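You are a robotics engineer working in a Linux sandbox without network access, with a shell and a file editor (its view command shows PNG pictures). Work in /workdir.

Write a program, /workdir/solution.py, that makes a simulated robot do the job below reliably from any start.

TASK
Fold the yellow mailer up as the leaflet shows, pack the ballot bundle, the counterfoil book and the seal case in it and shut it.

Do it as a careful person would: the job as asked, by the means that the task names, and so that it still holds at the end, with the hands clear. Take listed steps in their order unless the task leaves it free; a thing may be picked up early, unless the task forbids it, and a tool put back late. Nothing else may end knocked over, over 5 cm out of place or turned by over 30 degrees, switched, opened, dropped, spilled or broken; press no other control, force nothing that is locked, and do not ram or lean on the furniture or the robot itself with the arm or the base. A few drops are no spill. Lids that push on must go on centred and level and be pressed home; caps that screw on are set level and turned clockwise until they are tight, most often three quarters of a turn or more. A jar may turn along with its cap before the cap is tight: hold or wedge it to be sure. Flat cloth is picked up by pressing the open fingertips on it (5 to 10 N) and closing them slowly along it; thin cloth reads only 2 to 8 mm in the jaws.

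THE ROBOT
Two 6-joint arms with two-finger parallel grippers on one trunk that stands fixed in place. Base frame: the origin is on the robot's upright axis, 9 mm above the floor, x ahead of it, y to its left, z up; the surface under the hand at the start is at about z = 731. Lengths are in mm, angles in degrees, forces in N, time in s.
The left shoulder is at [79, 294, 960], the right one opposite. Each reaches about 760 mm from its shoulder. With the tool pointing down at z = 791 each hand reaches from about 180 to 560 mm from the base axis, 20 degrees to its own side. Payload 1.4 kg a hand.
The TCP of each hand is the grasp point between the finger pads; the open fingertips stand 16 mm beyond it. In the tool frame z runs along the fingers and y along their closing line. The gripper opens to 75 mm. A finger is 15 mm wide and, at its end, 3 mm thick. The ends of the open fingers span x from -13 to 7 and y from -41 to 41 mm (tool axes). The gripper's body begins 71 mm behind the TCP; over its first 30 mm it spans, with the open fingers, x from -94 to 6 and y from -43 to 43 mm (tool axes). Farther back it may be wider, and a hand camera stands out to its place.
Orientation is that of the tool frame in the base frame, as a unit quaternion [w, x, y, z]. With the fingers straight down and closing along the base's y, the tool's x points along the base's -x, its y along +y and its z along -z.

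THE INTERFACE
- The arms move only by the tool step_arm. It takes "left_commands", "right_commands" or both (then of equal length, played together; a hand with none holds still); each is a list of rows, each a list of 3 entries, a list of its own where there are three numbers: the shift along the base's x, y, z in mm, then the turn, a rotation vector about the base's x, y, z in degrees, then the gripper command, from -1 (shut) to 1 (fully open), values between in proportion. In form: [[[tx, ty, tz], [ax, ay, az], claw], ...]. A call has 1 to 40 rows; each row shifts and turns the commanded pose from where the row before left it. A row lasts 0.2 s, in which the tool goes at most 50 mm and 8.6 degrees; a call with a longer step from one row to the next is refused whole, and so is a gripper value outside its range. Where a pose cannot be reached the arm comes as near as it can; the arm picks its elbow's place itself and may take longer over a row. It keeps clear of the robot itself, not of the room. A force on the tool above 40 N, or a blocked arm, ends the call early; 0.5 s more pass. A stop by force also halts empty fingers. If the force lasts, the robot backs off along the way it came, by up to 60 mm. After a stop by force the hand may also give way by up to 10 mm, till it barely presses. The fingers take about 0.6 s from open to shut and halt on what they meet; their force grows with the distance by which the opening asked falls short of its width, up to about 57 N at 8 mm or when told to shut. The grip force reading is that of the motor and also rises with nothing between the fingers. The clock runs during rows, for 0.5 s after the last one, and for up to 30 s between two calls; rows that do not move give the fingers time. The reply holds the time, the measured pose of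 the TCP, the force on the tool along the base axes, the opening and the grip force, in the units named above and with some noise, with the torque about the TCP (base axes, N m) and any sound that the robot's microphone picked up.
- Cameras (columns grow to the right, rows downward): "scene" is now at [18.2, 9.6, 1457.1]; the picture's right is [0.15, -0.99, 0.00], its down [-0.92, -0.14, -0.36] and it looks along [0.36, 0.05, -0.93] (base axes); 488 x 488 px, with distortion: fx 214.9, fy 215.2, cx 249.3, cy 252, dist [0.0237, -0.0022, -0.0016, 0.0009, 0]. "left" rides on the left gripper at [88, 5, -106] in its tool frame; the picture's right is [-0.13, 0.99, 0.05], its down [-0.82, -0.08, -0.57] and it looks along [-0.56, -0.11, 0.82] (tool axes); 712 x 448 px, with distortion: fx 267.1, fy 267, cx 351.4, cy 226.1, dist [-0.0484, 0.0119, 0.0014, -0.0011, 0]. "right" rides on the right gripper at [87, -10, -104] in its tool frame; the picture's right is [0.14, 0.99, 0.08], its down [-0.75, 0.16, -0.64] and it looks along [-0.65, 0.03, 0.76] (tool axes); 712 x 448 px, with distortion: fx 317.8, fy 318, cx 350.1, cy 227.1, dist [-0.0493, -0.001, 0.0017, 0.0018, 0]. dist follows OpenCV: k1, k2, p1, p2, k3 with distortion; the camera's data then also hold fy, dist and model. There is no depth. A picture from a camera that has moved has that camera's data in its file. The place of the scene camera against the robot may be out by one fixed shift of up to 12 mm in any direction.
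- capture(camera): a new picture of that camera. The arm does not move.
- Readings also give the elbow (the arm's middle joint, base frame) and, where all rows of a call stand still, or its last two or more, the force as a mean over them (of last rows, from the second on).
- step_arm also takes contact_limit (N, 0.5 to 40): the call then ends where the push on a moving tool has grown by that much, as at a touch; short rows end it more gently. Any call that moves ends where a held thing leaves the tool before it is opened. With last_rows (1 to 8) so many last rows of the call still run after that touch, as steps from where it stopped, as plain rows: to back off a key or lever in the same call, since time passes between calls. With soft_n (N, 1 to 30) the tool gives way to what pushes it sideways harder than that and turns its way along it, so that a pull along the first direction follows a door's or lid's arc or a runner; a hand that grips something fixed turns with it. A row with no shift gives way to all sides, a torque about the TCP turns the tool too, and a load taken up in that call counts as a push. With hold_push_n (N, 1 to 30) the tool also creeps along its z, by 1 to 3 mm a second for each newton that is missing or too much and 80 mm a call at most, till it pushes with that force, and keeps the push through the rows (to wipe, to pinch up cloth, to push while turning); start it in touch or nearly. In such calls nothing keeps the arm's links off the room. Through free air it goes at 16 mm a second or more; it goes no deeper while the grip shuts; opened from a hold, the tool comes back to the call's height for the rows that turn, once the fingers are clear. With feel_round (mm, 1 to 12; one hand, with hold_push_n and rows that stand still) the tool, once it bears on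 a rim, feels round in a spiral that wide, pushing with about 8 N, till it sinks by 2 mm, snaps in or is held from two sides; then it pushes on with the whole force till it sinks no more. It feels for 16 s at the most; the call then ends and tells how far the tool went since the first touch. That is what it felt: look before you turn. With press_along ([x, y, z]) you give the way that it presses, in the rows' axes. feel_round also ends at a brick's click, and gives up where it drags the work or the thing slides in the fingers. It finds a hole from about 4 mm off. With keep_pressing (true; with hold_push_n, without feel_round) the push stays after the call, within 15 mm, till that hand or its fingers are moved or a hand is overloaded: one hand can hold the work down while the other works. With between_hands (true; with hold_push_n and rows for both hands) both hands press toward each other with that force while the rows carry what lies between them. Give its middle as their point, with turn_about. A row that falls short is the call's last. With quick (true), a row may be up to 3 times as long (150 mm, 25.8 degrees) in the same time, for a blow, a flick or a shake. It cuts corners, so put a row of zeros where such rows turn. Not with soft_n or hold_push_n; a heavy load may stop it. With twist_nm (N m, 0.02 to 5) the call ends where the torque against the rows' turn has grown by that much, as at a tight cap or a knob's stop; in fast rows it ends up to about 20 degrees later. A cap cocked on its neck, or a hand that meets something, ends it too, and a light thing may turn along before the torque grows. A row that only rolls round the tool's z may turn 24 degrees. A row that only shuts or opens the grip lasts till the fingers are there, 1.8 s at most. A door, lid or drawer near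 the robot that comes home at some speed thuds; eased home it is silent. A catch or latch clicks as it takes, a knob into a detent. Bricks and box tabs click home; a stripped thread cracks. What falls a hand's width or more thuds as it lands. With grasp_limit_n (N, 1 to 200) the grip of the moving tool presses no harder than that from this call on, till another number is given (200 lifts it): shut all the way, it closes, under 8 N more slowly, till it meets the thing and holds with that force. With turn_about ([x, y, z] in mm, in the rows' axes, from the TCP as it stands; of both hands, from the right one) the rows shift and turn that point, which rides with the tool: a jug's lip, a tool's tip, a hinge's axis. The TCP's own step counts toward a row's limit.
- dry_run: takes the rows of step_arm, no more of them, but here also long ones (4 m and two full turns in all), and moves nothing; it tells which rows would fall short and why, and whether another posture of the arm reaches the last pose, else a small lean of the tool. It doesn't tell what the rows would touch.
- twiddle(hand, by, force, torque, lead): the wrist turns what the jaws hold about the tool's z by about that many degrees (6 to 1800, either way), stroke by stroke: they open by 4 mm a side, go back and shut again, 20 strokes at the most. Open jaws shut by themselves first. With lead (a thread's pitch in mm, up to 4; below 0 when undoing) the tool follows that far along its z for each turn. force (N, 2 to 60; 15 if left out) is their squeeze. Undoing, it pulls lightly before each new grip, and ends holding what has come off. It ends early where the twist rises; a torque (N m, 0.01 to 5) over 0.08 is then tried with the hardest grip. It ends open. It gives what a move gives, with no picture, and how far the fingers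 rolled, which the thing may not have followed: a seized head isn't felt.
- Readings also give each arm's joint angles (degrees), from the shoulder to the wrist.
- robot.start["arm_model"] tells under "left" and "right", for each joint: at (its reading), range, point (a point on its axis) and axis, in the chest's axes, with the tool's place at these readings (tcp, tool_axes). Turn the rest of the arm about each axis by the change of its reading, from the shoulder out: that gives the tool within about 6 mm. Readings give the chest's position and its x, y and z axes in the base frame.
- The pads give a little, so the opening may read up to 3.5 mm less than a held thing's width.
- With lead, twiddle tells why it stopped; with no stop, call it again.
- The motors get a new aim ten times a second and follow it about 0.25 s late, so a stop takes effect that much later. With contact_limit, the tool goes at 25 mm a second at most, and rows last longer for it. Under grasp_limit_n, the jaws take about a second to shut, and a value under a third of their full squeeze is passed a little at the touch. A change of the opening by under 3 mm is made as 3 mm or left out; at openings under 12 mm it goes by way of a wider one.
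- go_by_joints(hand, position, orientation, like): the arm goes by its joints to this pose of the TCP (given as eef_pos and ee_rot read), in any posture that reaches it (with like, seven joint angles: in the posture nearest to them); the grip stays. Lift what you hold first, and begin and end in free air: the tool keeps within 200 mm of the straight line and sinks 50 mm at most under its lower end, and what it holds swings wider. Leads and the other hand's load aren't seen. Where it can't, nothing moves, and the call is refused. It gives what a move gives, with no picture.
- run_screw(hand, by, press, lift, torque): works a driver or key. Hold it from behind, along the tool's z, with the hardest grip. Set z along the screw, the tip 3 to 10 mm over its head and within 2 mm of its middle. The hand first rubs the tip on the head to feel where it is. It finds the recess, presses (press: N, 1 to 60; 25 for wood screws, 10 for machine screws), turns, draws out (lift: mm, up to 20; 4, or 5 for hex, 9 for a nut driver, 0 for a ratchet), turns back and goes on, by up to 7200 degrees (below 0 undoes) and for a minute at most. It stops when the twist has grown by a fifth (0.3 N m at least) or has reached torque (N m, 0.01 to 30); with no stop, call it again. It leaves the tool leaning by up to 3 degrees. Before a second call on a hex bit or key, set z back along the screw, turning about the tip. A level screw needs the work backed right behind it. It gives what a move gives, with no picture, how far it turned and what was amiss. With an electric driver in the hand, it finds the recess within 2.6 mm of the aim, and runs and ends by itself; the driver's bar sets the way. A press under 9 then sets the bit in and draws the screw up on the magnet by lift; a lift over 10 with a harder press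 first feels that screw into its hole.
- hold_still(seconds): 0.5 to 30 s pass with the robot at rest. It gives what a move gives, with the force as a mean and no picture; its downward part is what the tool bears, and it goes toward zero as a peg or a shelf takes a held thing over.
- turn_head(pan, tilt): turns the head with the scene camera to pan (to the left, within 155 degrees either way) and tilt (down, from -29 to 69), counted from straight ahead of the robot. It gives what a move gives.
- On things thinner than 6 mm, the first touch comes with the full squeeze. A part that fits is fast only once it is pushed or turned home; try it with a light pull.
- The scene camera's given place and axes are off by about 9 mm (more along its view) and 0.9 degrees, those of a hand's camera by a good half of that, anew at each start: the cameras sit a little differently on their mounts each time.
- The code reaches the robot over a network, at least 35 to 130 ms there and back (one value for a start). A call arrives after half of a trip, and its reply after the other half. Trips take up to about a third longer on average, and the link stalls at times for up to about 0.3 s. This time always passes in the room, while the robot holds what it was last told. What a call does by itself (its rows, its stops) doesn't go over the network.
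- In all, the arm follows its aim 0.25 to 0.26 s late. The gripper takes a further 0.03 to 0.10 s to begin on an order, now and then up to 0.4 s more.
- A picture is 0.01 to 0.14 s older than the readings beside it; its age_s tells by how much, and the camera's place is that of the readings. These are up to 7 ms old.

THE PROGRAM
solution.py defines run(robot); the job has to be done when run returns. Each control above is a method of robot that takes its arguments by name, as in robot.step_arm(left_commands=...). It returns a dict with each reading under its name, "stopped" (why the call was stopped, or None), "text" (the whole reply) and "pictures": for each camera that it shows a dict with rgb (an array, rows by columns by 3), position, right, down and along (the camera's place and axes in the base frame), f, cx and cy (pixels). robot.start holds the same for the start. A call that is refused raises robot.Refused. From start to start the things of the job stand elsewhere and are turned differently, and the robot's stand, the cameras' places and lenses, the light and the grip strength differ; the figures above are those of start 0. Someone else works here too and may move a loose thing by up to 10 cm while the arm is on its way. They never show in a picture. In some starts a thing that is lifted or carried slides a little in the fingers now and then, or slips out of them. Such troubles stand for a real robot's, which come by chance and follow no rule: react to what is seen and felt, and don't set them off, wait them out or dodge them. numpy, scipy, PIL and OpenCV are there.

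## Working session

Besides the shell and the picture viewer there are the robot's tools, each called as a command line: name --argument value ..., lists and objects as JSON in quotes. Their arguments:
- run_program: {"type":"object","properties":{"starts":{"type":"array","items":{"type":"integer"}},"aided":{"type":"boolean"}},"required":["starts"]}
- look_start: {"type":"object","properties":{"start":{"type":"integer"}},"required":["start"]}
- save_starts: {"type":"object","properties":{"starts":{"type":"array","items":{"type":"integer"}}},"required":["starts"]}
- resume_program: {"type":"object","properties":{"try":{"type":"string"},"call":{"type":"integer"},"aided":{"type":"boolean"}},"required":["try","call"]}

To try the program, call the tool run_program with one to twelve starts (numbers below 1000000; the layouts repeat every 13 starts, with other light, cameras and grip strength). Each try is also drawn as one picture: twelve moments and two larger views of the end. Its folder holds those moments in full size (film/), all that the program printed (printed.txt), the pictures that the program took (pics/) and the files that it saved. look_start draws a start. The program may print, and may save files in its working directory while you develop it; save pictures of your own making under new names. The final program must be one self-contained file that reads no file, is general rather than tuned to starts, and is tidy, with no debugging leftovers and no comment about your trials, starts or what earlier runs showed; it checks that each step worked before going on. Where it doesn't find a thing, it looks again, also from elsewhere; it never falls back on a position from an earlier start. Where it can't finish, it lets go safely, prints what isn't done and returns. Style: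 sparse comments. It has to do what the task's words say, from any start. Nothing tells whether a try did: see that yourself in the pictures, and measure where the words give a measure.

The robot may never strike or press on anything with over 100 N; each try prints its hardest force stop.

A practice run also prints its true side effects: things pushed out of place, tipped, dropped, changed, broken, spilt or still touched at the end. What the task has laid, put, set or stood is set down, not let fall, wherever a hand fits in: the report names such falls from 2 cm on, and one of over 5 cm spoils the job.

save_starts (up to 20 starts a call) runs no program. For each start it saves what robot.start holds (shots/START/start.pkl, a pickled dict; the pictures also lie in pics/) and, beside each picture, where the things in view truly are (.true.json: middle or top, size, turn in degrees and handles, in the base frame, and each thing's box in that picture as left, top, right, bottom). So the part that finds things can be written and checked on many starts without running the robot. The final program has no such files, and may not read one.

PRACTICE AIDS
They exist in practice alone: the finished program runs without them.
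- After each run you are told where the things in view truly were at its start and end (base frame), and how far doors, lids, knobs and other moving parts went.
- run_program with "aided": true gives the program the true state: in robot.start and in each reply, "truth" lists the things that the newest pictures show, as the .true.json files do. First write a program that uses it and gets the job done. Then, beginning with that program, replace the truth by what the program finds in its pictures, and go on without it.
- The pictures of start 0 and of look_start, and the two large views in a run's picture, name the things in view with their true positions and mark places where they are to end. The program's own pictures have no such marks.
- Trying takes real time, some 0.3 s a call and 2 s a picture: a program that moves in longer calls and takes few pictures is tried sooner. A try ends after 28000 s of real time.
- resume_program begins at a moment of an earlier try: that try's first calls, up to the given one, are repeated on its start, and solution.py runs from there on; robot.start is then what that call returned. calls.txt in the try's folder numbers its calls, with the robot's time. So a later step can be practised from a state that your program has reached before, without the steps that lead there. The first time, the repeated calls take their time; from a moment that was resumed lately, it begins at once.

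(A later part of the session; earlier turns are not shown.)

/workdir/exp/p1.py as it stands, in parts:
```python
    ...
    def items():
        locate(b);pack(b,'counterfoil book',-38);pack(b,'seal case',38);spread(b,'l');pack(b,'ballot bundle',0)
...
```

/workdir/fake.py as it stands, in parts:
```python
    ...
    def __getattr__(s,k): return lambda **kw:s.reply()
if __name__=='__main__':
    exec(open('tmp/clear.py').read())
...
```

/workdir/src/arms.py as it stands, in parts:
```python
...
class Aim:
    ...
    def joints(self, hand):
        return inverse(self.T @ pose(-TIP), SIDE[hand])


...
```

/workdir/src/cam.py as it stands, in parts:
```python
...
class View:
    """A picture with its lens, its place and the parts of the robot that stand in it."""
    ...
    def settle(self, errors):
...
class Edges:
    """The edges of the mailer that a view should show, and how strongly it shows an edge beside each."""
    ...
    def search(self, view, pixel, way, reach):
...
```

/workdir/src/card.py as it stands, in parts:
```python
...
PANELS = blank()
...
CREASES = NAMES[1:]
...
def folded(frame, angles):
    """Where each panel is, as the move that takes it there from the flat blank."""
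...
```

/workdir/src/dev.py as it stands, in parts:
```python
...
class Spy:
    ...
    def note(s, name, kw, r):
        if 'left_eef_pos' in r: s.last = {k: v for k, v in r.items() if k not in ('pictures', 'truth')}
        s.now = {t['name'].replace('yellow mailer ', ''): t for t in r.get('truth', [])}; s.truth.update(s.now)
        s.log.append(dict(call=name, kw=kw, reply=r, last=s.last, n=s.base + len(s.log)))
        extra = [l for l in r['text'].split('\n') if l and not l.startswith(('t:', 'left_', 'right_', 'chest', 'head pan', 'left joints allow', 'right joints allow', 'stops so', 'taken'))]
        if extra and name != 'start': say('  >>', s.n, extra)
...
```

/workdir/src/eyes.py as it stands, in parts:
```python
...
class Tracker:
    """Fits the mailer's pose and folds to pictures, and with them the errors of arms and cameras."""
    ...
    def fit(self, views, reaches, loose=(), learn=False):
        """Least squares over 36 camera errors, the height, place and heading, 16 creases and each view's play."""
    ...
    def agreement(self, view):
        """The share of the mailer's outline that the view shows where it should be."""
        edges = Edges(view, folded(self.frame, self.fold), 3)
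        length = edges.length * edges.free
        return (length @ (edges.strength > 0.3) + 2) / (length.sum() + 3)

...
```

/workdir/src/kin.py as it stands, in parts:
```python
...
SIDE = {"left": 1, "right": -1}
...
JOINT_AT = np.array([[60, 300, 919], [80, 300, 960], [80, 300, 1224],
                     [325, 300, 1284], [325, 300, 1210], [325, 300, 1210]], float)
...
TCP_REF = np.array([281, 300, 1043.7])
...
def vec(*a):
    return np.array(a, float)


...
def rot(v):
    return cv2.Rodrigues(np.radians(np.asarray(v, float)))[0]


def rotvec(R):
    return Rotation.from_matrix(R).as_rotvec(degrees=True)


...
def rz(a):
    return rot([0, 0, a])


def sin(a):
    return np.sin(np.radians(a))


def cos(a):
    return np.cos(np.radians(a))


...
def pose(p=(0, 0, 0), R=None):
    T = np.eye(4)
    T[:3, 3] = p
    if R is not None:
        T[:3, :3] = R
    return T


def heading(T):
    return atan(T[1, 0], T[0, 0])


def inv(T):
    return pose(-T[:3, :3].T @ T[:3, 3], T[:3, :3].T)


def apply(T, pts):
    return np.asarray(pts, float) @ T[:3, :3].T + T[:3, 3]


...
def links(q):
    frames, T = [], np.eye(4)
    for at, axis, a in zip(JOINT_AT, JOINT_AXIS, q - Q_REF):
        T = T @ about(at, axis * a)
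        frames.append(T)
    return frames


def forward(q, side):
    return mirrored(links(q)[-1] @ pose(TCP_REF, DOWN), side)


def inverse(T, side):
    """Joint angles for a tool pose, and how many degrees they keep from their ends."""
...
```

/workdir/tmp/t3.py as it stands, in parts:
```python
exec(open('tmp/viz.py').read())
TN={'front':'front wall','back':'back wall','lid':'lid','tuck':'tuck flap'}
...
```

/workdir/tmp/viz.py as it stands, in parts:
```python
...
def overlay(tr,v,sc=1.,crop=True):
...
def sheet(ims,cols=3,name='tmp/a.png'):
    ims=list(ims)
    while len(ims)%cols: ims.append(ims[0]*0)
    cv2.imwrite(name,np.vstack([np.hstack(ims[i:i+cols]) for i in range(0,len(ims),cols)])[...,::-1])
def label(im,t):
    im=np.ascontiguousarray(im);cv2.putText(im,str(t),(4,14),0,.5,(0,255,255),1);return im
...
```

```bash
cd /workdir && cat >> tmp/viz.py <<'E'
TN={'front':'front wall','back':'back wall','lid':'lid','tuck':'tuck flap'}
for h in SIDE: TN.update({f'{h} {a}':f'{h} {b}' for a,b in(('front ear','front ear'),('back ear','back ear'),('outer','outer wall'),('top','wall top'),('inner','inner wall'),('wing','lid wing'))})
def load(run): return pickle.load(open(sorted(glob.glob(f'/workdir/runs/{run}'))[-1]+'/log.pkl','rb'))
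def tdict(L):
    T={}
    for e in L: T.update({t['name'].replace('yellow mailer ',''):t for t in e['reply'].get('truth',[])})
    return T
def flat_truth(T):
    from scipy.optimize import least_squares
    m=T['yellow mailer'];pr=[(vec(0,0,0),m['centre'])]
    for k,n in TN.items():
        if n in T and 'ear' not in k and 'wing' not in k: pr.append((PANELS[k][1],T[n]['pivot']))
    a,b=map(np.array,zip(*pr));z=np.mean([m['centre'][2],m['foot_top_z'][0]+1.5,m['foot_top_z'][1]-1.5,m['centre'][2]])
    x=least_squares(lambda x:(apply(pose([x[0],x[1],z],rz(x[2])),a)-b)[:,:2].ravel(),[*m['centre'][:2],m['yaw']+90]).x
    return pose([x[0],x[1],z],rz(x[2]))
def views(L):
    return [View(c,p,e['last']) for e in L if e['call']=='capture' for c,p in e['reply']['pictures'].items()]
E
cat > tmp/t4.py <<'E'
exec(open('tmp/viz.py').read())
D={}
for n in (1,2,3,4,5,6,7,21,48,10,11,12):
    L=load(f'069_start{n}');B=flat_truth(tdict(L));V=views(L);E=[e for e in L if e['call']=='capture']
    tr=Tracker(740);S=L[0]['reply'];V0=[View(c,S['pictures'][c],S) for c in SIDE]
    for v in V+V0: v.settle(tr.errors)
    tr.search(V[0]);tr.fit([V[0]],(20,12,8));tr.fit(V[:3]+V0,(50,40,30,20,12,8,5,3,3),learn=True)
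    for i in range(3,21,2):
        W=[V[0],V[i],V[i+1]];[v.settle(tr.errors) for v in W];tr.fit(W,(20,12,8,5,3,3),learn=True)
    print(n,tr.frame[:3,3]-B[:3,3],'%.2f'%heading(inv(B)@tr.frame),tr.errors['left'][:9],tr.errors['right'][:9],min(tr.agreement(v) for v in V[1:21]).round(2))
    out=[]
    for v,e in list(zip(V,E))[1:21]:
        t=copy.deepcopy(tr);t.frame=B;t.fold=dict.fromkeys(CREASES,0.);t.known=np.diag(np.r_[np.tile(1/np.repeat([.001,.001,30,3],3)**2,3),1e6]);v.play*=0;v.settle(t.errors);t.fit([v],(20,12,8,5,3,3,2,2),learn=True)
        T=B@inv(t.frame)@v.T;ed=Edges(v,folded(t.frame,t.fold),3)
        out.append(dict(h=v.camera,q=v.joints[v.camera],mount=v.mount,T=T,n=(ed.strength>.3).sum(),last=e['last']))
    D[n]=(out,tr.errors)
pickle.dump(D,open('tmp/D3.pkl','wb'))
E
python3 tmp/t4.py
cat > tmp/t5.py <<'E'
exec(open('tmp/viz.py').read())
from scipy.optimize import least_squares
D=pickle.load(open('tmp/D3.pkl','rb'));R={h:[] for h in SIDE};X=[]
np.set_printoptions(precision=2)
for n,(out,err) in D.items():
  for h,s in SIDE.items():
    E=[d for d in out if d['h']==h];ok=np.array([d['n']>150 for d in E])
    def dq(x): return np.array([inverse(d['T']@inv(pose(x[6:9])@d['mount']@pose(R=rot(x[9:12]))),s)[0]-d['q']-x[:6] for d in E])
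    x=least_squares(lambda x:np.r_[dq(x)[ok].ravel()/.25,x[6:]/np.repeat([4.5,.3],3)],np.zeros(12),loss='soft_l1').x
    r=dq(x);r[~ok]=np.nan;R[h].append(r);X.append(x)
print(np.std(X,0),np.mean(X,0))
A=np.array(R['left']+R['right'])
E=[d for d in out if d['h']=='left']
for i in range(10): print(i,E[i]['q'].round().astype(int),np.nanmean(A[:,i],0),np.nanstd(A[:,i],0),np.isfinite(A[:,i,0]).sum())
E
python3 tmp/t5.py 2>/dev/null
```

```text
1 [-5.6  3.4  2.9] 0.70 [-0.8 -0.4  0.9  1.8  0.4  0.6  1.6 -3.5  6.2] [  0.1  -0.3  -0.    1.4  -0.8  -0.3   5.8  -2.1 -10.6] 0.7
2 [-0.7  9.7  1. ] 1.60 [-1.7 -0.1 -0.1  1.7  0.5  1.2 -2.8 -2.4 -4.2] [ 1.5 -0.3  0.6 -3.5 -0.2 -1.8 -3.3 -4.7  4.5] 0.23
3 [ 6.8 -1.3  1.5] -0.00 [-0.6 -0.3  0.2 -1.3 -1.3 -2.4 10.3  3.8 -8.9] [ 0.3 -0.3  0.1 -1.4  1.7  0.7 -4.1  0.2  6.6] 0.23
4 [-3.2 -2.1  2.3] -0.83 [ 0.6 -0.4  0.7 -1.1 -0.3 -1.2 -6.7 -0.5  6.7] [-0.9 -0.3  0.7  1.2 -0.  -0.6 -0.6 -1.6  4.2] 0.25
5 [ -6.6 -16.1   1.8] -2.19 [ 2.  -0.3  0.3 -2.1 -0.7  0.8 -0.6 -1.5 -1.6] [-2.   0.1  0.   4.1  2.4 -0.5 -2.6 -0.5  8.4] 0.42
6 [-3.5 -5.9 -1. ] -0.72 [ 1.1  0.   0.6 -1.4  1.4  1.8 -5.1  4.  10.4] [ 0.1  0.   0.3  1.1  2.7 -4.3 -3.1 -3.6 -1.4] 0.4
7 [-6.8 -2.   4.1] -0.36 [-0.7 -0.5  0.6  1.3 -1.8  4.   0.6 -0.3 -2.6] [-0.7 -0.3  0.6  2.  -0.4 -0.   2.8 -0.2 -1.2] 0.72
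21 [4.  1.2 0.1] 0.09 [ 0.3 -0.1 -0.1 -0.2  1.6 -1.3 -2.5 -4.5  4.3] [ 0.2 -0.3  0.4 -1.1  1.  -0.1 -1.1 -0.5  4.1] 0.89
48 [-1.1  3.  -0.9] 0.47 [ 0.7  0.2 -0.1  1.2  3.7  0.6 -1.1 -0.7  7.7] [ 0.4 -0.2  0.3 -0.3  0.  -1.5  0.1 -0.3  7.9] 0.32
10 [ 9.7  4.8 -2. ] 0.75 [-0.1 -0.4  0.3 -1.4  1.9 -3.1 -1.4 -3.5  8.4] [ 1.5  0.1 -0.1 -3.4  2.1 -3.  -1.5 -1.5  5.5] 0.26
11 [ 8.2 -5.1  0.7] -1.40 [ 1.5 -0.4  0.2 -3.3  1.  -1.3 -1.8  4.3  2.1] [-1.6 -0.1  0.4  0.3 -0.6  1.4 -3.7 -0.1  2.7] 0.13
12 [ 3.8 -3.   0.4] -0.49 [ 0.3 -0.2  0.3 -1.3  0.3  1.4  2.2 -3.9 -2.4] [-0.4 -0.5  0.7 -0.6  1.   2.4 -1.3  5.1  2.1] 0.58
[0.67 1.72 2.35 2.81 1.4  1.76 4.48 2.72 6.   0.29 0.16 0.12] [ 0.02  0.12  0.38 -0.57  0.47 -0.28 -0.65 -0.9   1.63 -0.03 -0.03  0.  ]
0 [ -4   7 120  39  60   4] [-0.33 -0.19  0.12  0.01 -0.07 -0.08] [0.26 0.36 0.22 0.35 0.11 0.29] 24
1 [ 30  10 115  41  87   1] [-0.17 -0.2   0.18 -0.09  0.21 -0.05] [0.58 0.27 0.56 0.41 0.22 0.47] 24
2 [ 25  -1 147  -2  77 -54] [ 0.08 -0.01 -0.06  0.16  0.09 -0.05] [0.42 0.31 0.83 0.49 0.31 0.3 ] 24
3 [  0  45  92  34  36 -27] [ 0.05  0.15 -0.3   0.11 -0.07  0.05] [0.21 0.24 1.27 1.5  0.13 0.15] 22
4 [ -5  26 127  -2  33  23] [ 0.11  0.16 -0.43  0.31 -0.01  0.33] [0.1  0.35 0.31 0.8  0.12 0.24] 11
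5 [-10  40  98  60  37  68] [ 0.16  0.17 -0.12 -0.14 -0.02 -0.26] [0.17 0.28 0.47 0.37 0.21 0.37] 22
6 [ -5  18 144   9  50  82] [-0.04  0.37 -0.27 -0.17  0.02  0.06] [0.21 0.4  0.28 0.38 0.22 0.28] 10
7 [ 32  19 122  13 106  29] [-0.11 -0.13  0.05  0.13  0.13 -0.05] [0.65 0.57 0.6  0.59 0.51 0.61] 11
8 [ 8 43 83 36 74 14] [ 0.04  0.19 -0.55  0.56 -0.01 -0.03] [0.14 0.23 1.2  0.92 0.12 0.18] 7
9 [ -4   7 119  38  60   4] [ 0.01 -0.12  0.14 -0.03 -0.08  0.  ] [0.27 0.37 0.25 0.38 0.11 0.32] 24
```

```bash
cd /workdir && cat > tmp/t6.py <<'E'
exec(open('tmp/viz.py').read())
n=int(sys.argv[1])
L=load(f'069_start{n}');B=flat_truth(tdict(L));V=views(L)
tr=Tracker(740);S=L[0]['reply'];V0=[View(c,S['pictures'][c],S) for c in SIDE]
for v in V+V0: v.settle(tr.errors)
tr.search(V[0]);tr.fit([V[0]],(20,12,8));tr.fit(V[:3]+V0,(50,40,30,20,12,8,5,3,3),learn=True)
for i in range(3,21,2):
    W=[V[0],V[i],V[i+1]];[v.settle(tr.errors) for v in W];tr.fit(W,(20,12,8,5,3,3),learn=True)
[v.settle(tr.errors) for v in V]
print(np.array([tr.agreement(v)*100 for v in V]).round(),vec(*tr.fold.values()))
sheet([label(overlay(tr,v,.5),i) for i,v in enumerate(V[1:19]+V[:1])],4)
E
python3 tmp/t6.py 4
```

```text
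[ 98.  94.  98.  95.  98.  98.  97.  94.  97.  97.  96. 100.  99.  98.  99.  97.  99.  98.  98.  99.  99.  98.] [ 0.3  0.5 -0.6  0.3 -0.  -0.3 -0.2  0.2  0.2  0.2  0.1 -0.4 -0.4  0.2  0.3  0.2]
```

View /workdir/tmp/a.png

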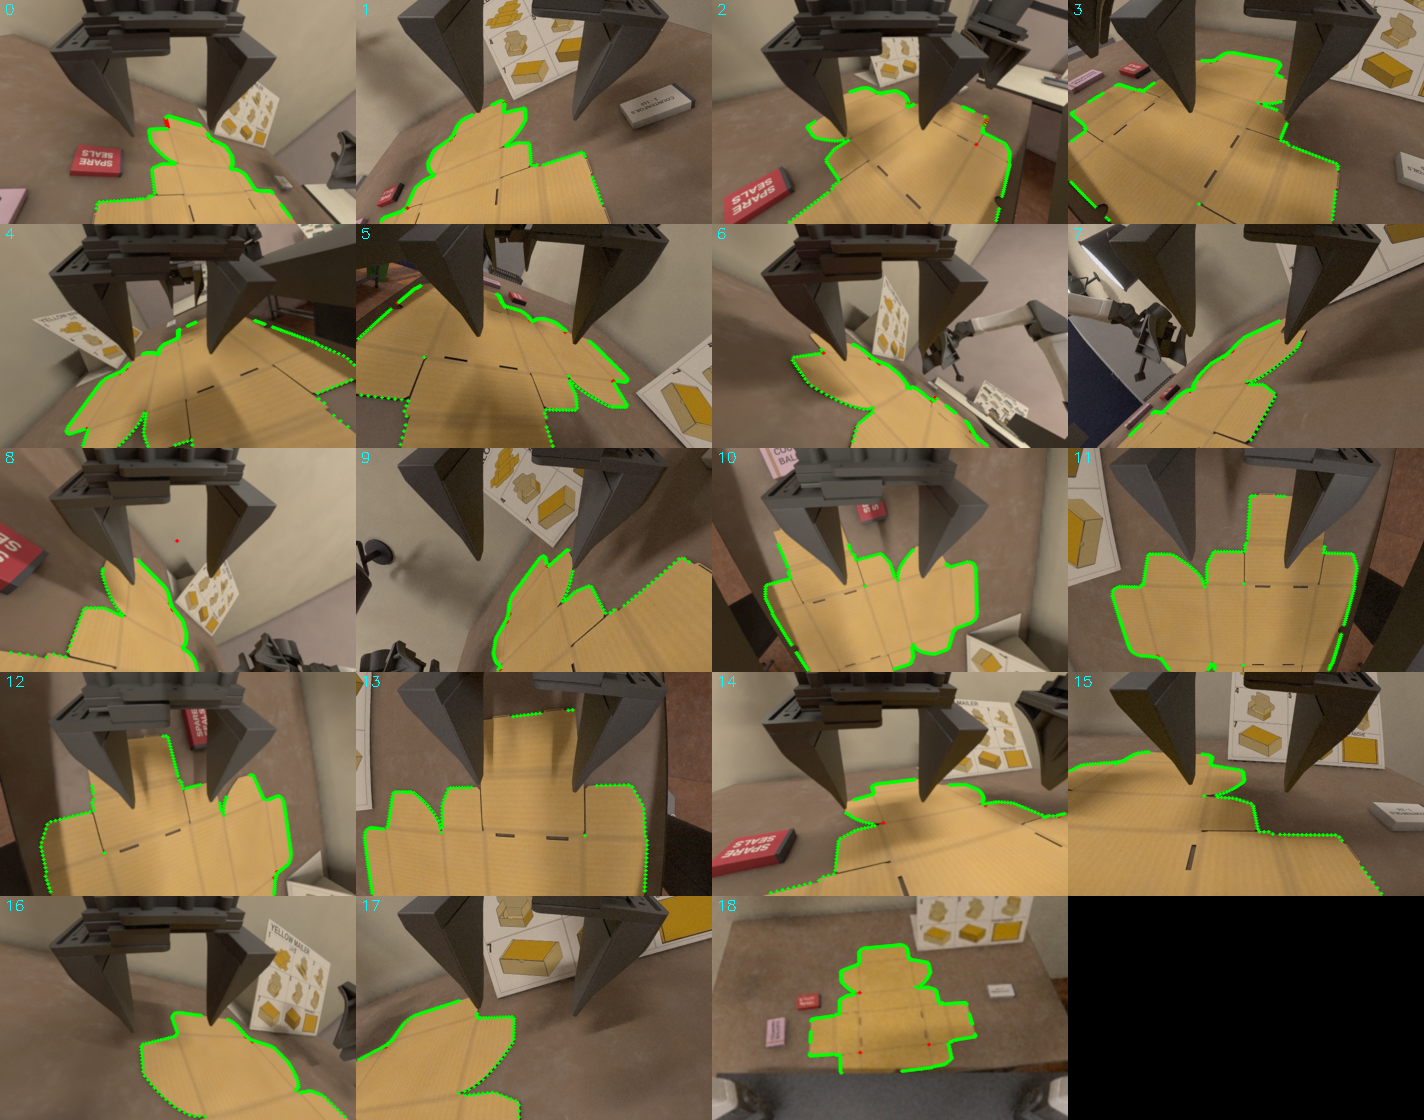

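```bash
cd /workdir && cat > tmp/t7.py <<'E'
exec(open('tmp/viz.py').read())
# per view: camera pose and its 6x6 information against the true blank
D={}
for n in (1,2,3,4,5,6,7,21,48,10,11,12):
    L=load(f'069_start{n}');B=flat_truth(tdict(L));V=views(L);E=[e for e in L if e['call']=='capture']
    tr=Tracker(740);S=L[0]['reply'];V0=[View(c,S['pictures'][c],S) for c in SIDE]
    for v in V+V0: v.settle(tr.errors)
    tr.search(V[0]);tr.fit([V[0]],(20,12,8));tr.fit(V[:21]+V0,(50,40,30,20,12,8,5,3,3),learn=True)
    print(n,tr.frame[:3,3]-B[:3,3],'%.2f'%heading(inv(B)@tr.frame),tr.errors['left'][:9],tr.errors['right'][:9],min(tr.agreement(v) for v in V[1:21]).round(2))
    out=[];P=folded(B,dict.fromkeys(CREASES,0.))
    for v,last in list(zip(V,[e['last'] for e in E]))[1:21]+[(v,S) for v in V0]:
        G=B@inv(tr.frame);v.balls[:,:3]=apply(G,v.balls[:,:3]);v.T=G@v.T;T0=v.T
        for it in range(6):
            v.eye=v.T[:3,3];e=Edges(v,P,3);J=-np.c_[e.normal,np.radians(np.cross(e.point-v.eye,e.normal))]
            w=e.length*e.strength**2*e.free/(4*(.3+(.3/e.scale)**2)+e.offset**2);H=J.T@(J*w[:,None])
            s=np.linalg.solve(H+np.diag([.02]*3+[.5]*3),J.T@(w*e.offset));v.T=pose(v.eye+s[:3],rot(s[3:])@v.T[:3,:3])
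        out.append(dict(h=v.camera,q=v.joints[v.camera],mount=v.mount,T=v.T,H=H,last={k:x for k,x in last.items() if k!='pictures'},res=(apply(inv(B),e.point),e.offset,e.strength,e.scale,e.normal@B[:3,:3])))
    D[n]=out
pickle.dump(D,open('tmp/D3.pkl','wb'))
E
python3 tmp/t7.py
cat > tmp/t5.py <<'E'
exec(open('tmp/viz.py').read())
from scipy.optimize import least_squares
D=pickle.load(open('tmp/D3.pkl','rb'));A=[];X=[]
np.set_printoptions(precision=2)
def lin(d,s,x):
    f=lambda x:forward(d['q']+x[:6],s)@pose(x[6:9])@d['mount']@pose(R=rot(x[9:12]))
    df=lambda A,B:np.r_[B[:3,3]-A[:3,3],rotvec(B[:3,:3]@A[:3,:3].T)]
    T=f(x);return df(T,d['T']),np.array([df(T,f(x+e*1e-3))*1e3 for e in np.eye(12)]).T
if __name__=='__main__':
 for n,out in D.items():
  for h,s in SIDE.items():
    E=[d for d in out if d['h']==h];x=np.zeros(12)
    for it in range(3):
        N=np.diag(1/np.repeat([2,3,5,.4],3)**2);b=-N@x;pl=[]
        for d in E:
            r,J=lin(d,s,x);Q=np.eye(6)*.3**2;W=np.linalg.inv(np.linalg.inv(d['H']+1e-6*np.eye(6))+J[:,:6]@Q@J[:,:6].T);N=N+J.T@W@J;b=b+J.T@W@r;pl.append(Q@J[:,:6].T@W@r)
        x=x+np.linalg.solve(N,b)
    A.append(pl);X.append(x)
 A=np.array(A);print(np.std(X,0),np.mean(X,0));print(np.array(X)[:,:6].T)
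 for i in range(11): print(i,E[i]['q'].round().astype(int),np.nanmean(A[:,i],0),np.nanstd(A[:,i],0))
 print(A[:,0]-A[:,9])
E
python3 tmp/t5.py
```

```text
1 [-5.7  3.   2.8] 0.70 [-0.8 -0.4  0.8  1.9  0.4  0.6  1.5 -3.9  6.6] [  0.1  -0.2  -0.1   1.5  -0.8  -0.4   5.7  -1.8 -10.7] 0.92
2 [-1.2  9.6  1.1] 1.58 [-1.7 -0.1 -0.   1.7  0.5  1.3 -3.  -2.4 -4.4] [ 1.6 -0.4  0.7 -3.5 -0.1 -1.7 -3.6 -4.7  4.4] 0.95
3 [ 6.5 -0.9  1.8] 0.02 [-0.6 -0.3  0.2 -1.2 -1.3 -2.4 10.3  3.8 -9.2] [ 0.3 -0.3  0.1 -1.3  1.7  0.7 -4.3  0.5  6.4] 0.92
4 [-3.1 -2.3  2.2] -0.90 [ 0.6 -0.4  0.6 -0.9 -0.3 -1.3 -7.  -0.9  7.1] [-1.  -0.2  0.6  1.3 -0.  -0.6 -0.5 -1.3  4.3] 0.94
5 [ -6.7 -16.5   2.1] -2.31 [ 2.1 -0.3  0.2 -2.  -0.6  0.8 -0.8 -1.6 -1.3] [-2.1  0.   0.   4.2  2.4 -0.5 -2.7 -0.2  8.5] 0.94
6 [-3.5 -6.4 -1.3] -0.77 [ 1.2  0.1  0.6 -1.5  1.4  1.8 -5.7  3.8 10.8] [-0.   0.   0.4  1.1  2.8 -4.4 -3.4 -3.5 -1.5] 0.93
7 [-7.  -1.6  4.6] -0.38 [-0.7 -0.6  0.6  1.4 -1.8  4.   0.5 -0.8 -2.8] [-0.7 -0.3  0.5  2.1 -0.4  0.   2.7  0.1 -1.3] 0.93
21 [3.6 1.  0.2] 0.07 [ 0.3 -0.1 -0.1 -0.2  1.6 -1.3 -2.5 -4.6  4.4] [ 0.2 -0.3  0.3 -1.   1.  -0.1 -1.1 -0.5  3.9] 0.92
48 [-0.9  3.1 -1.2] 0.48 [ 0.6  0.3 -0.1  1.2  3.7  0.6 -1.1 -0.9  7.8] [ 0.4 -0.2  0.4 -0.3  0.  -1.5 -0.2 -0.2  8.3] 0.93
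10 [ 9.9  4.8 -2.5] 0.78 [-0.1 -0.4  0.4 -1.5  1.9 -3.1 -1.6 -3.4  8.8] [ 1.5  0.1 -0.2 -3.4  2.1 -3.1 -1.7 -1.5  5.7] 0.94
11 [ 8.4 -5.3  0.6] -1.44 [ 1.6 -0.4  0.2 -3.3  1.  -1.2 -1.8  4.2  2. ] [-1.6 -0.1  0.5  0.2 -0.6  1.4 -3.7 -0.1  2.7] 0.96
12 [ 3.8 -3.5  0.9] -0.53 [ 0.3 -0.2  0.2 -1.1  0.3  1.4  2.2 -4.1 -2.2] [-0.4 -0.5  0.7 -0.6  1.   2.4 -1.4  5.3  1.6] 0.89
[0.71 1.2  1.88 2.71 1.36 1.77 3.57 2.82 5.77 0.24 0.15 0.14] [ 0.02 -0.09  0.34 -0.29  0.64 -0.29 -1.1  -0.68  2.43 -0.05 -0.02 -0.01]
[[-0.43 -0.76 -0.36  0.61 -0.51  0.58 -0.24 -0.63 -0.12 -0.23  0.16  0.94 -1.48 -1.03  0.4   0.28  1.01 -0.09  0.84  1.49  0.91 -0.67 -0.21  0.06]
 [ 1.75  0.6   0.95 -1.55 -0.78 -0.89 -0.51  1.37 -1.04  2.57 -0.3   0.67  0.59  1.76 -0.4  -0.66  0.9  -0.42 -1.66 -1.97 -1.94  0.14 -0.78 -0.43]
 [-1.95 -1.08 -1.47  3.39  1.67  1.44  1.21 -1.44  2.19 -4.35  1.21 -1.3  -0.56 -1.94  0.48  1.05 -1.37  0.39  1.89  3.35  2.92 -0.02  1.51  0.9 ]
 [ 2.66  1.81  2.3  -5.1  -2.01 -1.95 -1.5   2.03 -3.17  6.07 -1.63  1.95  1.57  2.92 -0.18 -1.17  1.9  -0.05 -1.68 -4.91 -4.67  0.6  -1.75 -0.91]
 [ 0.29 -0.88  0.25  0.27 -1.26  1.74 -0.36 -0.25 -0.57  2.2   1.35  2.79 -2.   -0.88  1.56  1.08  3.54 -0.02  1.94  2.58  1.18 -0.34  0.24  0.93]
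 [ 0.39 -0.46  1.15 -1.15 -2.39  0.98 -1.19 -1.12  0.84 -0.8   1.62 -4.24  3.8  -0.68 -1.33  0.02  0.58 -1.48 -3.01 -2.43 -0.53  0.78  1.37  2.43]]
0 [ -4   7 119  39  60   4] [-0.25 -0.09  0.03  0.01 -0.07 -0.01] [0.18 0.2  0.12 0.14 0.1  0.13]
1 [ 30  10 115  41  87   1] [-0.12 -0.06  0.03 -0.01  0.16  0.01] [0.31 0.13 0.24 0.17 0.13 0.29]
2 [ 25  -1 147  -2  77 -54] [ 0.07 -0.03  0.02  0.04  0.04 -0.05] [0.4  0.14 0.45 0.22 0.23 0.35]
3 [  0  45  92  33  36 -27] [ 0.03  0.    0.01  0.   -0.   -0.  ] [0.19 0.15 0.24 0.35 0.16 0.19]
4 [ -5  26 126  -2  33  23] [ 0.11  0.1  -0.03  0.04 -0.03  0.09] [0.16 0.1  0.16 0.16 0.13 0.1 ]
5 [-10  40  97  60  37  68] [ 0.17  0.09 -0.08 -0.18 -0.06 -0.22] [0.21 0.12 0.33 0.14 0.15 0.31]
6 [ -4  18 144   9  49  83] [-0.07  0.04 -0.06 -0.02 -0.02  0.11] [0.08 0.21 0.15 0.13 0.15 0.1 ]
7 [ 32  19 122  13 105  29] [-0.12 -0.03  0.02  0.09  0.07 -0.06] [0.2  0.27 0.23 0.17 0.16 0.14]
8 [ 8 44 82 36 73 14] [ 0.09  0.02  0.02  0.06 -0.    0.03] [0.16 0.11 0.26 0.11 0.11 0.17]
9 [ -4   7 120  38  60   4] [ 0.04 -0.02  0.04 -0.01 -0.1   0.02] [0.19 0.21 0.13 0.17 0.1  0.14]
10 [45 19 86 74 90 45] [ 0.04 -0.02 -0.   -0.04  0.02  0.1 ] [0.35 0.27 0.25 0.27 0.42 0.32]
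[[-0.29 -0.06 -0.01 -0.01  0.01 -0.03]
 [-0.29 -0.12 -0.02  0.08  0.04 -0.01]
 [-0.25 -0.17 -0.09  0.05  0.05  0.03]
 [-0.29 -0.05  0.04 -0.06  0.01 -0.03]
 [-0.26 -0.09  0.01  0.02  0.04 -0.01]
 [-0.27 -0.05  0.02 -0.04  0.02 -0.02]
 [-0.32 -0.07  0.04 -0.01  0.01 -0.05]
 [-0.31 -0.07 -0.04  0.04  0.01 -0.06]
 [-0.31 -0.11  0.02  0.01  0.04 -0.01]
 [-0.35 -0.12 -0.1   0.13  0.02 -0.06]
 [-0.32 -0.01 -0.02 -0.03  0.01 -0.07]
 [-0.33 -0.14 -0.02  0.08  0.05 -0.04]
 [-0.27 -0.14  0.    0.09  0.08 -0.01]
 [-0.34 -0.03 -0.07  0.05  0.01 -0.09]
 [-0.21 -0.02 -0.1  -0.    0.04 -0.01]
 [-0.31 -0.06  0.01 -0.01  0.03 -0.08]
 [-0.31 -0.08  0.01 -0.02  0.01 -0.02]
 [-0.23 -0.08 -0.01  0.04  0.06 -0.01]
 [-0.23 -0.09 -0.05  0.04  0.06 -0.03]
 [-0.27 -0.01  0.02 -0.05  0.02 -0.01]
 [-0.3  -0.03  0.09  0.04  0.06 -0.  ]
 [-0.32 -0.03 -0.04  0.02 -0.01 -0.04]
 [-0.32 -0.06 -0.02  0.02  0.02 -0.03]
 [-0.32 -0.07 -0.01 -0.    0.01 -0.04]]
```

```bash
cd /workdir && cat > tmp/t8.py <<'E'
__name__='x';exec(open('tmp/t5.py').read())
from scipy.optimize import minimize
names=[f'q{i+1}' for i in range(6)]+['mx','my','mz','mrx','mry','mrz']+[f'gain{i+1}' for i in range(6)]+[f'L{k}{a}' for k in range(7) for a in('x','y','z','rx','ry','rz')]+[f'back{i+1}' for i in range(6)]+['T'+a for a in('rx','ry','rz')]+['W'+a for a in('rx','ry','rz')]+[f'sin2_{i+1}' for i in range(6)]+[f'cos2_{i+1}' for i in range(6)]
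P=[]
for n,out in D.items():
  for h,s in SIDE.items():
    E=[d for d in out if d['h']==h];x=np.zeros(12)
    for it in range(3):
        N=np.diag(1/np.repeat([.5,3,5,.4],3)**2);b=-N@x
        for d in E:
            r,J=lin(d,s,x);Q=np.eye(6)*.3**2;W=np.linalg.inv(np.linalg.inv(d['H']+1e-6*np.eye(6))+J[:,:6]@Q@J[:,:6].T);N=N+J.T@W@J;b=b+J.T@W@r
        x=x+np.linalg.solve(N,b)
    rows=[];prev=vec(-37,0,100,80,90,-37)
    for i,d in enumerate(E):
        r,J=lin(d,s,x);r=r+J@x;q=d['q']+x[:6];c=d['T'][:3,3]*[1,s,1];F=[np.eye(4)]+links(q);cols=[]
        fl=np.r_[1,s,1,s,1,s]
        for k,(T,at) in enumerate(zip(F,list(JOINT_AT)+[JOINT_AT[5]-[0,0,60]])):
            for a in T[:3,:3].T: cols.append(np.r_[a,0,0,0]*fl)
            for a in T[:3,:3].T: cols.append(np.r_[np.radians(np.cross(a,c-apply(T,at))),a]*fl)
        tc=apply(F[-1],TCP_REF)
        tl=[np.r_[np.radians(np.cross(a,c-tc)),a]*fl for a in list(F[-1][:3,:3].T)+list(np.eye(3))]
        back=np.clip((d['q']-prev)/1,-1,1)*(i<10);prev=d['q']
        rows.append((r,np.c_[J,J[:,:6]*np.radians(q-vec(0,20,110,30,70,10)),np.array(cols).T,J[:,:6]*back,np.array(tl).T,J[:,:6]*sin(2*q),J[:,:6]*cos(2*q)],np.linalg.inv(d['H']+1e-4*np.eye(6)),J[:,:6]))
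    P.append(rows)
from scipy.linalg import block_diag
PP=[(np.concatenate([a[0] for a in rows]),np.vstack([a[1] for a in rows]),block_diag(*[a[2] for a in rows]),block_diag(*[a[3]@a[3].T for a in rows])) for rows in P]
pickle.dump((names,PP),open('tmp/PP.pkl','wb'))
def nll(t):
    v=np.exp(t);f=0;g=np.zeros(len(t))
    for r,J,C,K in PP:
        S=(J*v[2:])@J.T+C*v[0]+K*v[1];Si=np.linalg.inv(S);a=Si@r;f+=r@a+np.linalg.slogdet(S)[1];M=Si-np.outer(a,a)
        g+=np.r_[(M*C).sum(),(M*K).sum(),((M@J)*J).sum(0)]*v
    return f/2,g/2
o=minimize(nll,np.r_[0,-3,np.full(len(names),-1.)],jac=True,method='L-BFGS-B',bounds=[(-12,6)]*(len(names)+2),options=dict(maxiter=300));sd=np.exp(o.x/2);print(o.fun,sd[:2])
v=sd**2;X=np.array([v[2:]*(J.T@np.linalg.solve((J*v[2:])@J.T+C*v[0]+K*v[1],r)) for r,J,C,K in PP])
for k,a,x in zip(names,sd[2:],X.T):
    if a>.03: print(k,'%.2f mean %.2f sd %.2f  lr-corr %.2f'%(a,x.mean(),x.std(),np.corrcoef(x[::2],x[1::2])[0,1]))
E
OMP_NUM_THREADS=1 python3 tmp/t8.py
```

```text
-263.33989805252685 [0.9  0.03]
q1 0.37 mean -0.02 sd 0.36  lr-corr 0.11
q4 0.61 mean 0.00 sd 0.19  lr-corr -0.19
q5 0.98 mean 0.23 sd 0.62  lr-corr 0.12
q6 1.62 mean -0.09 sd 1.30  lr-corr 0.15
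mx 2.67 mean -0.42 sd 1.83  lr-corr -0.07
my 2.06 mean -0.48 sd 1.37  lr-corr -0.15
mz 3.36 mean 0.74 sd 1.78  lr-corr -0.50
mrx 0.28 mean -0.10 sd 0.26  lr-corr -0.24
mrz 0.34 mean -0.02 sd 0.33  lr-corr 0.11
gain3 0.09 mean -0.05 sd 0.03  lr-corr 0.40
gain6 0.07 mean -0.05 sd 0.03  lr-corr -0.39
L0x 8.55 mean 0.71 sd 8.48  lr-corr -0.25
L0y 2.96 mean -0.30 sd 2.88  lr-corr 0.23
L0z 1.13 mean -0.42 sd 0.54  lr-corr 0.17
L0rx 0.21 mean -0.08 sd 0.17  lr-corr 0.06
L0ry 0.13 mean -0.02 sd 0.08  lr-corr -0.23
L1x 1.00 mean -0.51 sd 0.43  lr-corr 0.13
L1y 0.18 mean -0.01 sd 0.04  lr-corr -0.61
L1z 1.13 mean -0.42 sd 0.54  lr-corr 0.17
L2x 0.72 mean 0.13 sd 0.42  lr-corr -0.17
L2y 0.18 mean -0.01 sd 0.04  lr-corr -0.61
L2z 0.64 mean 0.21 sd 0.40  lr-corr 0.03
L2rz 0.04 mean 0.01 sd 0.01  lr-corr 0.12
L3y 0.18 mean -0.01 sd 0.04  lr-corr -0.61
L3z 1.80 mean -1.10 sd 1.25  lr-corr -0.48
L3ry 1.79 mean 0.08 sd 1.57  lr-corr -0.19
L3rz 0.07 mean -0.03 sd 0.03  lr-corr -0.63
L4x 1.38 mean 0.70 sd 0.39  lr-corr -0.52
L4y 0.18 mean -0.01 sd 0.04  lr-corr -0.61
L4rx 0.80 mean 0.14 sd 0.41  lr-corr 0.08
L4ry 0.86 mean 0.37 sd 0.31  lr-corr -0.28
L5x 1.38 mean 0.70 sd 0.39  lr-corr -0.52
L5y 0.46 mean 0.18 sd 0.19  lr-corr 0.09
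L5z 3.36 mean -0.74 sd 1.78  lr-corr -0.50
L5rx 0.80 mean 0.14 sd 0.41  lr-corr 0.08
L5ry 0.11 mean 0.07 sd 0.05  lr-corr -0.10
L5rz 0.88 mean -0.07 sd 0.39  lr-corr 0.18
L6x 2.67 mean 0.42 sd 1.83  lr-corr -0.07
L6y 2.06 mean -0.01 sd 1.45  lr-corr 0.15
L6z 3.36 mean -0.74 sd 1.78  lr-corr -0.50
L6rz 0.88 mean -0.07 sd 0.39  lr-corr 0.18
back1 0.15 mean -0.15 sd 0.02  lr-corr -0.09
back2 0.03 mean -0.02 sd 0.01  lr-corr -0.68
Wry 0.69 mean -0.63 sd 0.22  lr-corr -0.79
sin2_5 0.20 mean 0.15 sd 0.10  lr-corr 0.33
cos2_3 0.09 mean -0.05 sd 0.04  lr-corr -0.40
cos2_4 0.22 mean 0.20 sd 0.07  lr-corr -0.42
cos2_6 0.04 mean 0.02 sd 0.02  lr-corr -0.09
```

```bash
cd /workdir && cat > tmp/t9.py <<'E'
import pickle,numpy as np
np.set_printoptions(precision=2,suppress=True,linewidth=200)
from scipy.optimize import minimize
names,PP=pickle.load(open('tmp/PP.pkl','rb'))
def fit(free,const,show=True):
    fi=[names.index(k) for k in free];ci=[names.index(k) for k in const];st={}
    def nll(t):
        v=np.exp(t);f=0;g=np.zeros(len(t));SS=[]
        for r,J,C,K in PP:
            S=(J[:,fi]*v[2:])@J[:,fi].T+C*v[0]+K*v[1];SS.append(np.linalg.inv(S));f+=np.linalg.slogdet(S)[1]
        N=sum(J.T@Si@J for (r,J,C,K),Si in zip(PP,SS));b=sum(J.T@Si@r for (r,J,C,K),Si in zip(PP,SS))
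        m=np.linalg.solve(N[np.ix_(ci,ci)],b[ci]);X=[]
        for (r,J,C,K),Si in zip(PP,SS):
            r=r-J[:,ci]@m;a=Si@r;f+=r@a;M=Si-np.outer(a,a);g+=np.r_[(M*C).sum(),(M*K).sum(),((M@J[:,fi])*J[:,fi]).sum(0)]*v;X.append(v[2:]*(J[:,fi].T@a))
        st.update(m=m,X=np.array(X),N=N,b=b);return f/2,g/2
    o=minimize(nll,np.r_[0,-4,np.zeros(len(fi))],jac=True,method='L-BFGS-B',bounds=[(-12,6)]*(len(fi)+2));sd=np.exp(o.x/2)
    print('%.1f'%o.fun,sd[:2],dict(zip(free,sd[2:].round(2).tolist())),dict(zip(const,st['m'].round(2).tolist())))
    N,b=st['N'],st['b'];G=np.linalg.solve(N[np.ix_(ci,ci)],N[ci]);gain=(b-N[:,ci]@st['m'])**2/(np.diag(N-N[:,ci]@G)+1e-6)/2
    print('  next',[(names[i],round(gain[i])) for i in np.argsort(-gain)[:6]]);return st['X'],names[gain.argmax()]
free='q1 q2 q3 q4 q5 q6 L0x L0y L0z mx my mz mrx mry mrz'.split();const=['back1']
for k in range(5):
    X,n=fit(free,const);const.append(n)
for k in(6,7,8):
    c=np.linalg.lstsq(X[:,[0,3,4,5]],X[:,k],rcond=None)[0];print(free[k],c,np.std(X[:,k]-X[:,[0,3,4,5]]@c))
E
OMP_NUM_THREADS=1 python3 tmp/t9.py
```

```text
87.2 [1.09 0.09] {'q1': 0.37, 'q2': 0.1, 'q3': 0.36, 'q4': 1.88, 'q5': 1.47, 'q6': 2.06, 'L0x': 8.16, 'L0y': 2.83, 'L0z': 1.16, 'mx': 3.67, 'my': 2.92, 'mz': 5.84, 'mrx': 0.29, 'mry': 0.0, 'mrz': 0.32} {'back1': -0.15}
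  next [('Wry', 127), ('L0ry', 73), ('cos2_4', 43), ('gain4', 38), ('Wrx', 34), ('L1x', 22)]
-97.5 [1.27 0.05] {'q1': 0.39, 'q2': 0.23, 'q3': 0.41, 'q4': 1.87, 'q5': 1.48, 'q6': 2.03, 'L0x': 8.44, 'L0y': 2.77, 'L0z': 1.37, 'mx': 3.82, 'my': 2.91, 'mz': 5.62, 'mrx': 0.27, 'mry': 0.0, 'mrz': 0.33} {'back1': -0.14, 'Wry': -0.52}
  next [('gain6', 47), ('cos2_4', 44), ('L1rx', 38), ('gain4', 37), ('L4x', 34), ('L5x', 34)]
-150.2 [1.3  0.04] {'q1': 0.39, 'q2': 0.23, 'q3': 0.41, 'q4': 1.88, 'q5': 1.5, 'q6': 2.05, 'L0x': 8.51, 'L0y': 2.8, 'L0z': 1.55, 'mx': 3.83, 'my': 2.9, 'mz': 5.63, 'mrx': 0.26, 'mry': 0.0, 'mrz': 0.34} {'back1': -0.15, 'Wry': -0.54, 'gain6': -0.13}
  next [('L4x', 31), ('L5x', 31), ('cos2_4', 30), ('sin2_5', 25), ('L4ry', 25), ('gain4', 25)]
-186.6 [1.19 0.05] {'q1': 0.38, 'q2': 0.15, 'q3': 0.44, 'q4': 1.9, 'q5': 1.49, 'q6': 2.04, 'L0x': 8.39, 'L0y': 2.81, 'L0z': 1.81, 'mx': 3.73, 'my': 2.91, 'mz': 5.65, 'mrx': 0.27, 'mry': 0.0, 'mrz': 0.33} {'back1': -0.16, 'Wry': -0.62, 'gain6': -0.12, 'L4x': 1.85}
  next [('sin2_5', 44), ('cos2_4', 38), ('gain5', 35), ('gain4', 34), ('L5ry', 22), ('back5', 19)]
-233.4 [1.14 0.05] {'q1': 0.38, 'q2': 0.15, 'q3': 0.51, 'q4': 1.9, 'q5': 1.45, 'q6': 2.03, 'L0x': 8.37, 'L0y': 2.74, 'L0z': 1.38, 'mx': 3.72, 'my': 2.94, 'mz': 5.81, 'mrx': 0.28, 'mry': 0.0, 'mrz': 0.33} {'back1': -0.16, 'Wry': -0.76, 'gain6': -0.13, 'L4x': 2.34, 'sin2_5': 0.16}
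  next [('cos2_4', 52), ('gain4', 46), ('gain1', 30), ('sin2_1', 29), ('L5y', 22), ('L1x', 22)]
L0x [ 1.84  4.43 -0.7  -0.19] 1.6447331086666115
L0y [ 1.24  0.06 -1.39  0.67] 0.8718631196899
L0z [ 0.4  -0.39  0.05 -0.1 ] 0.8159211098055092
```

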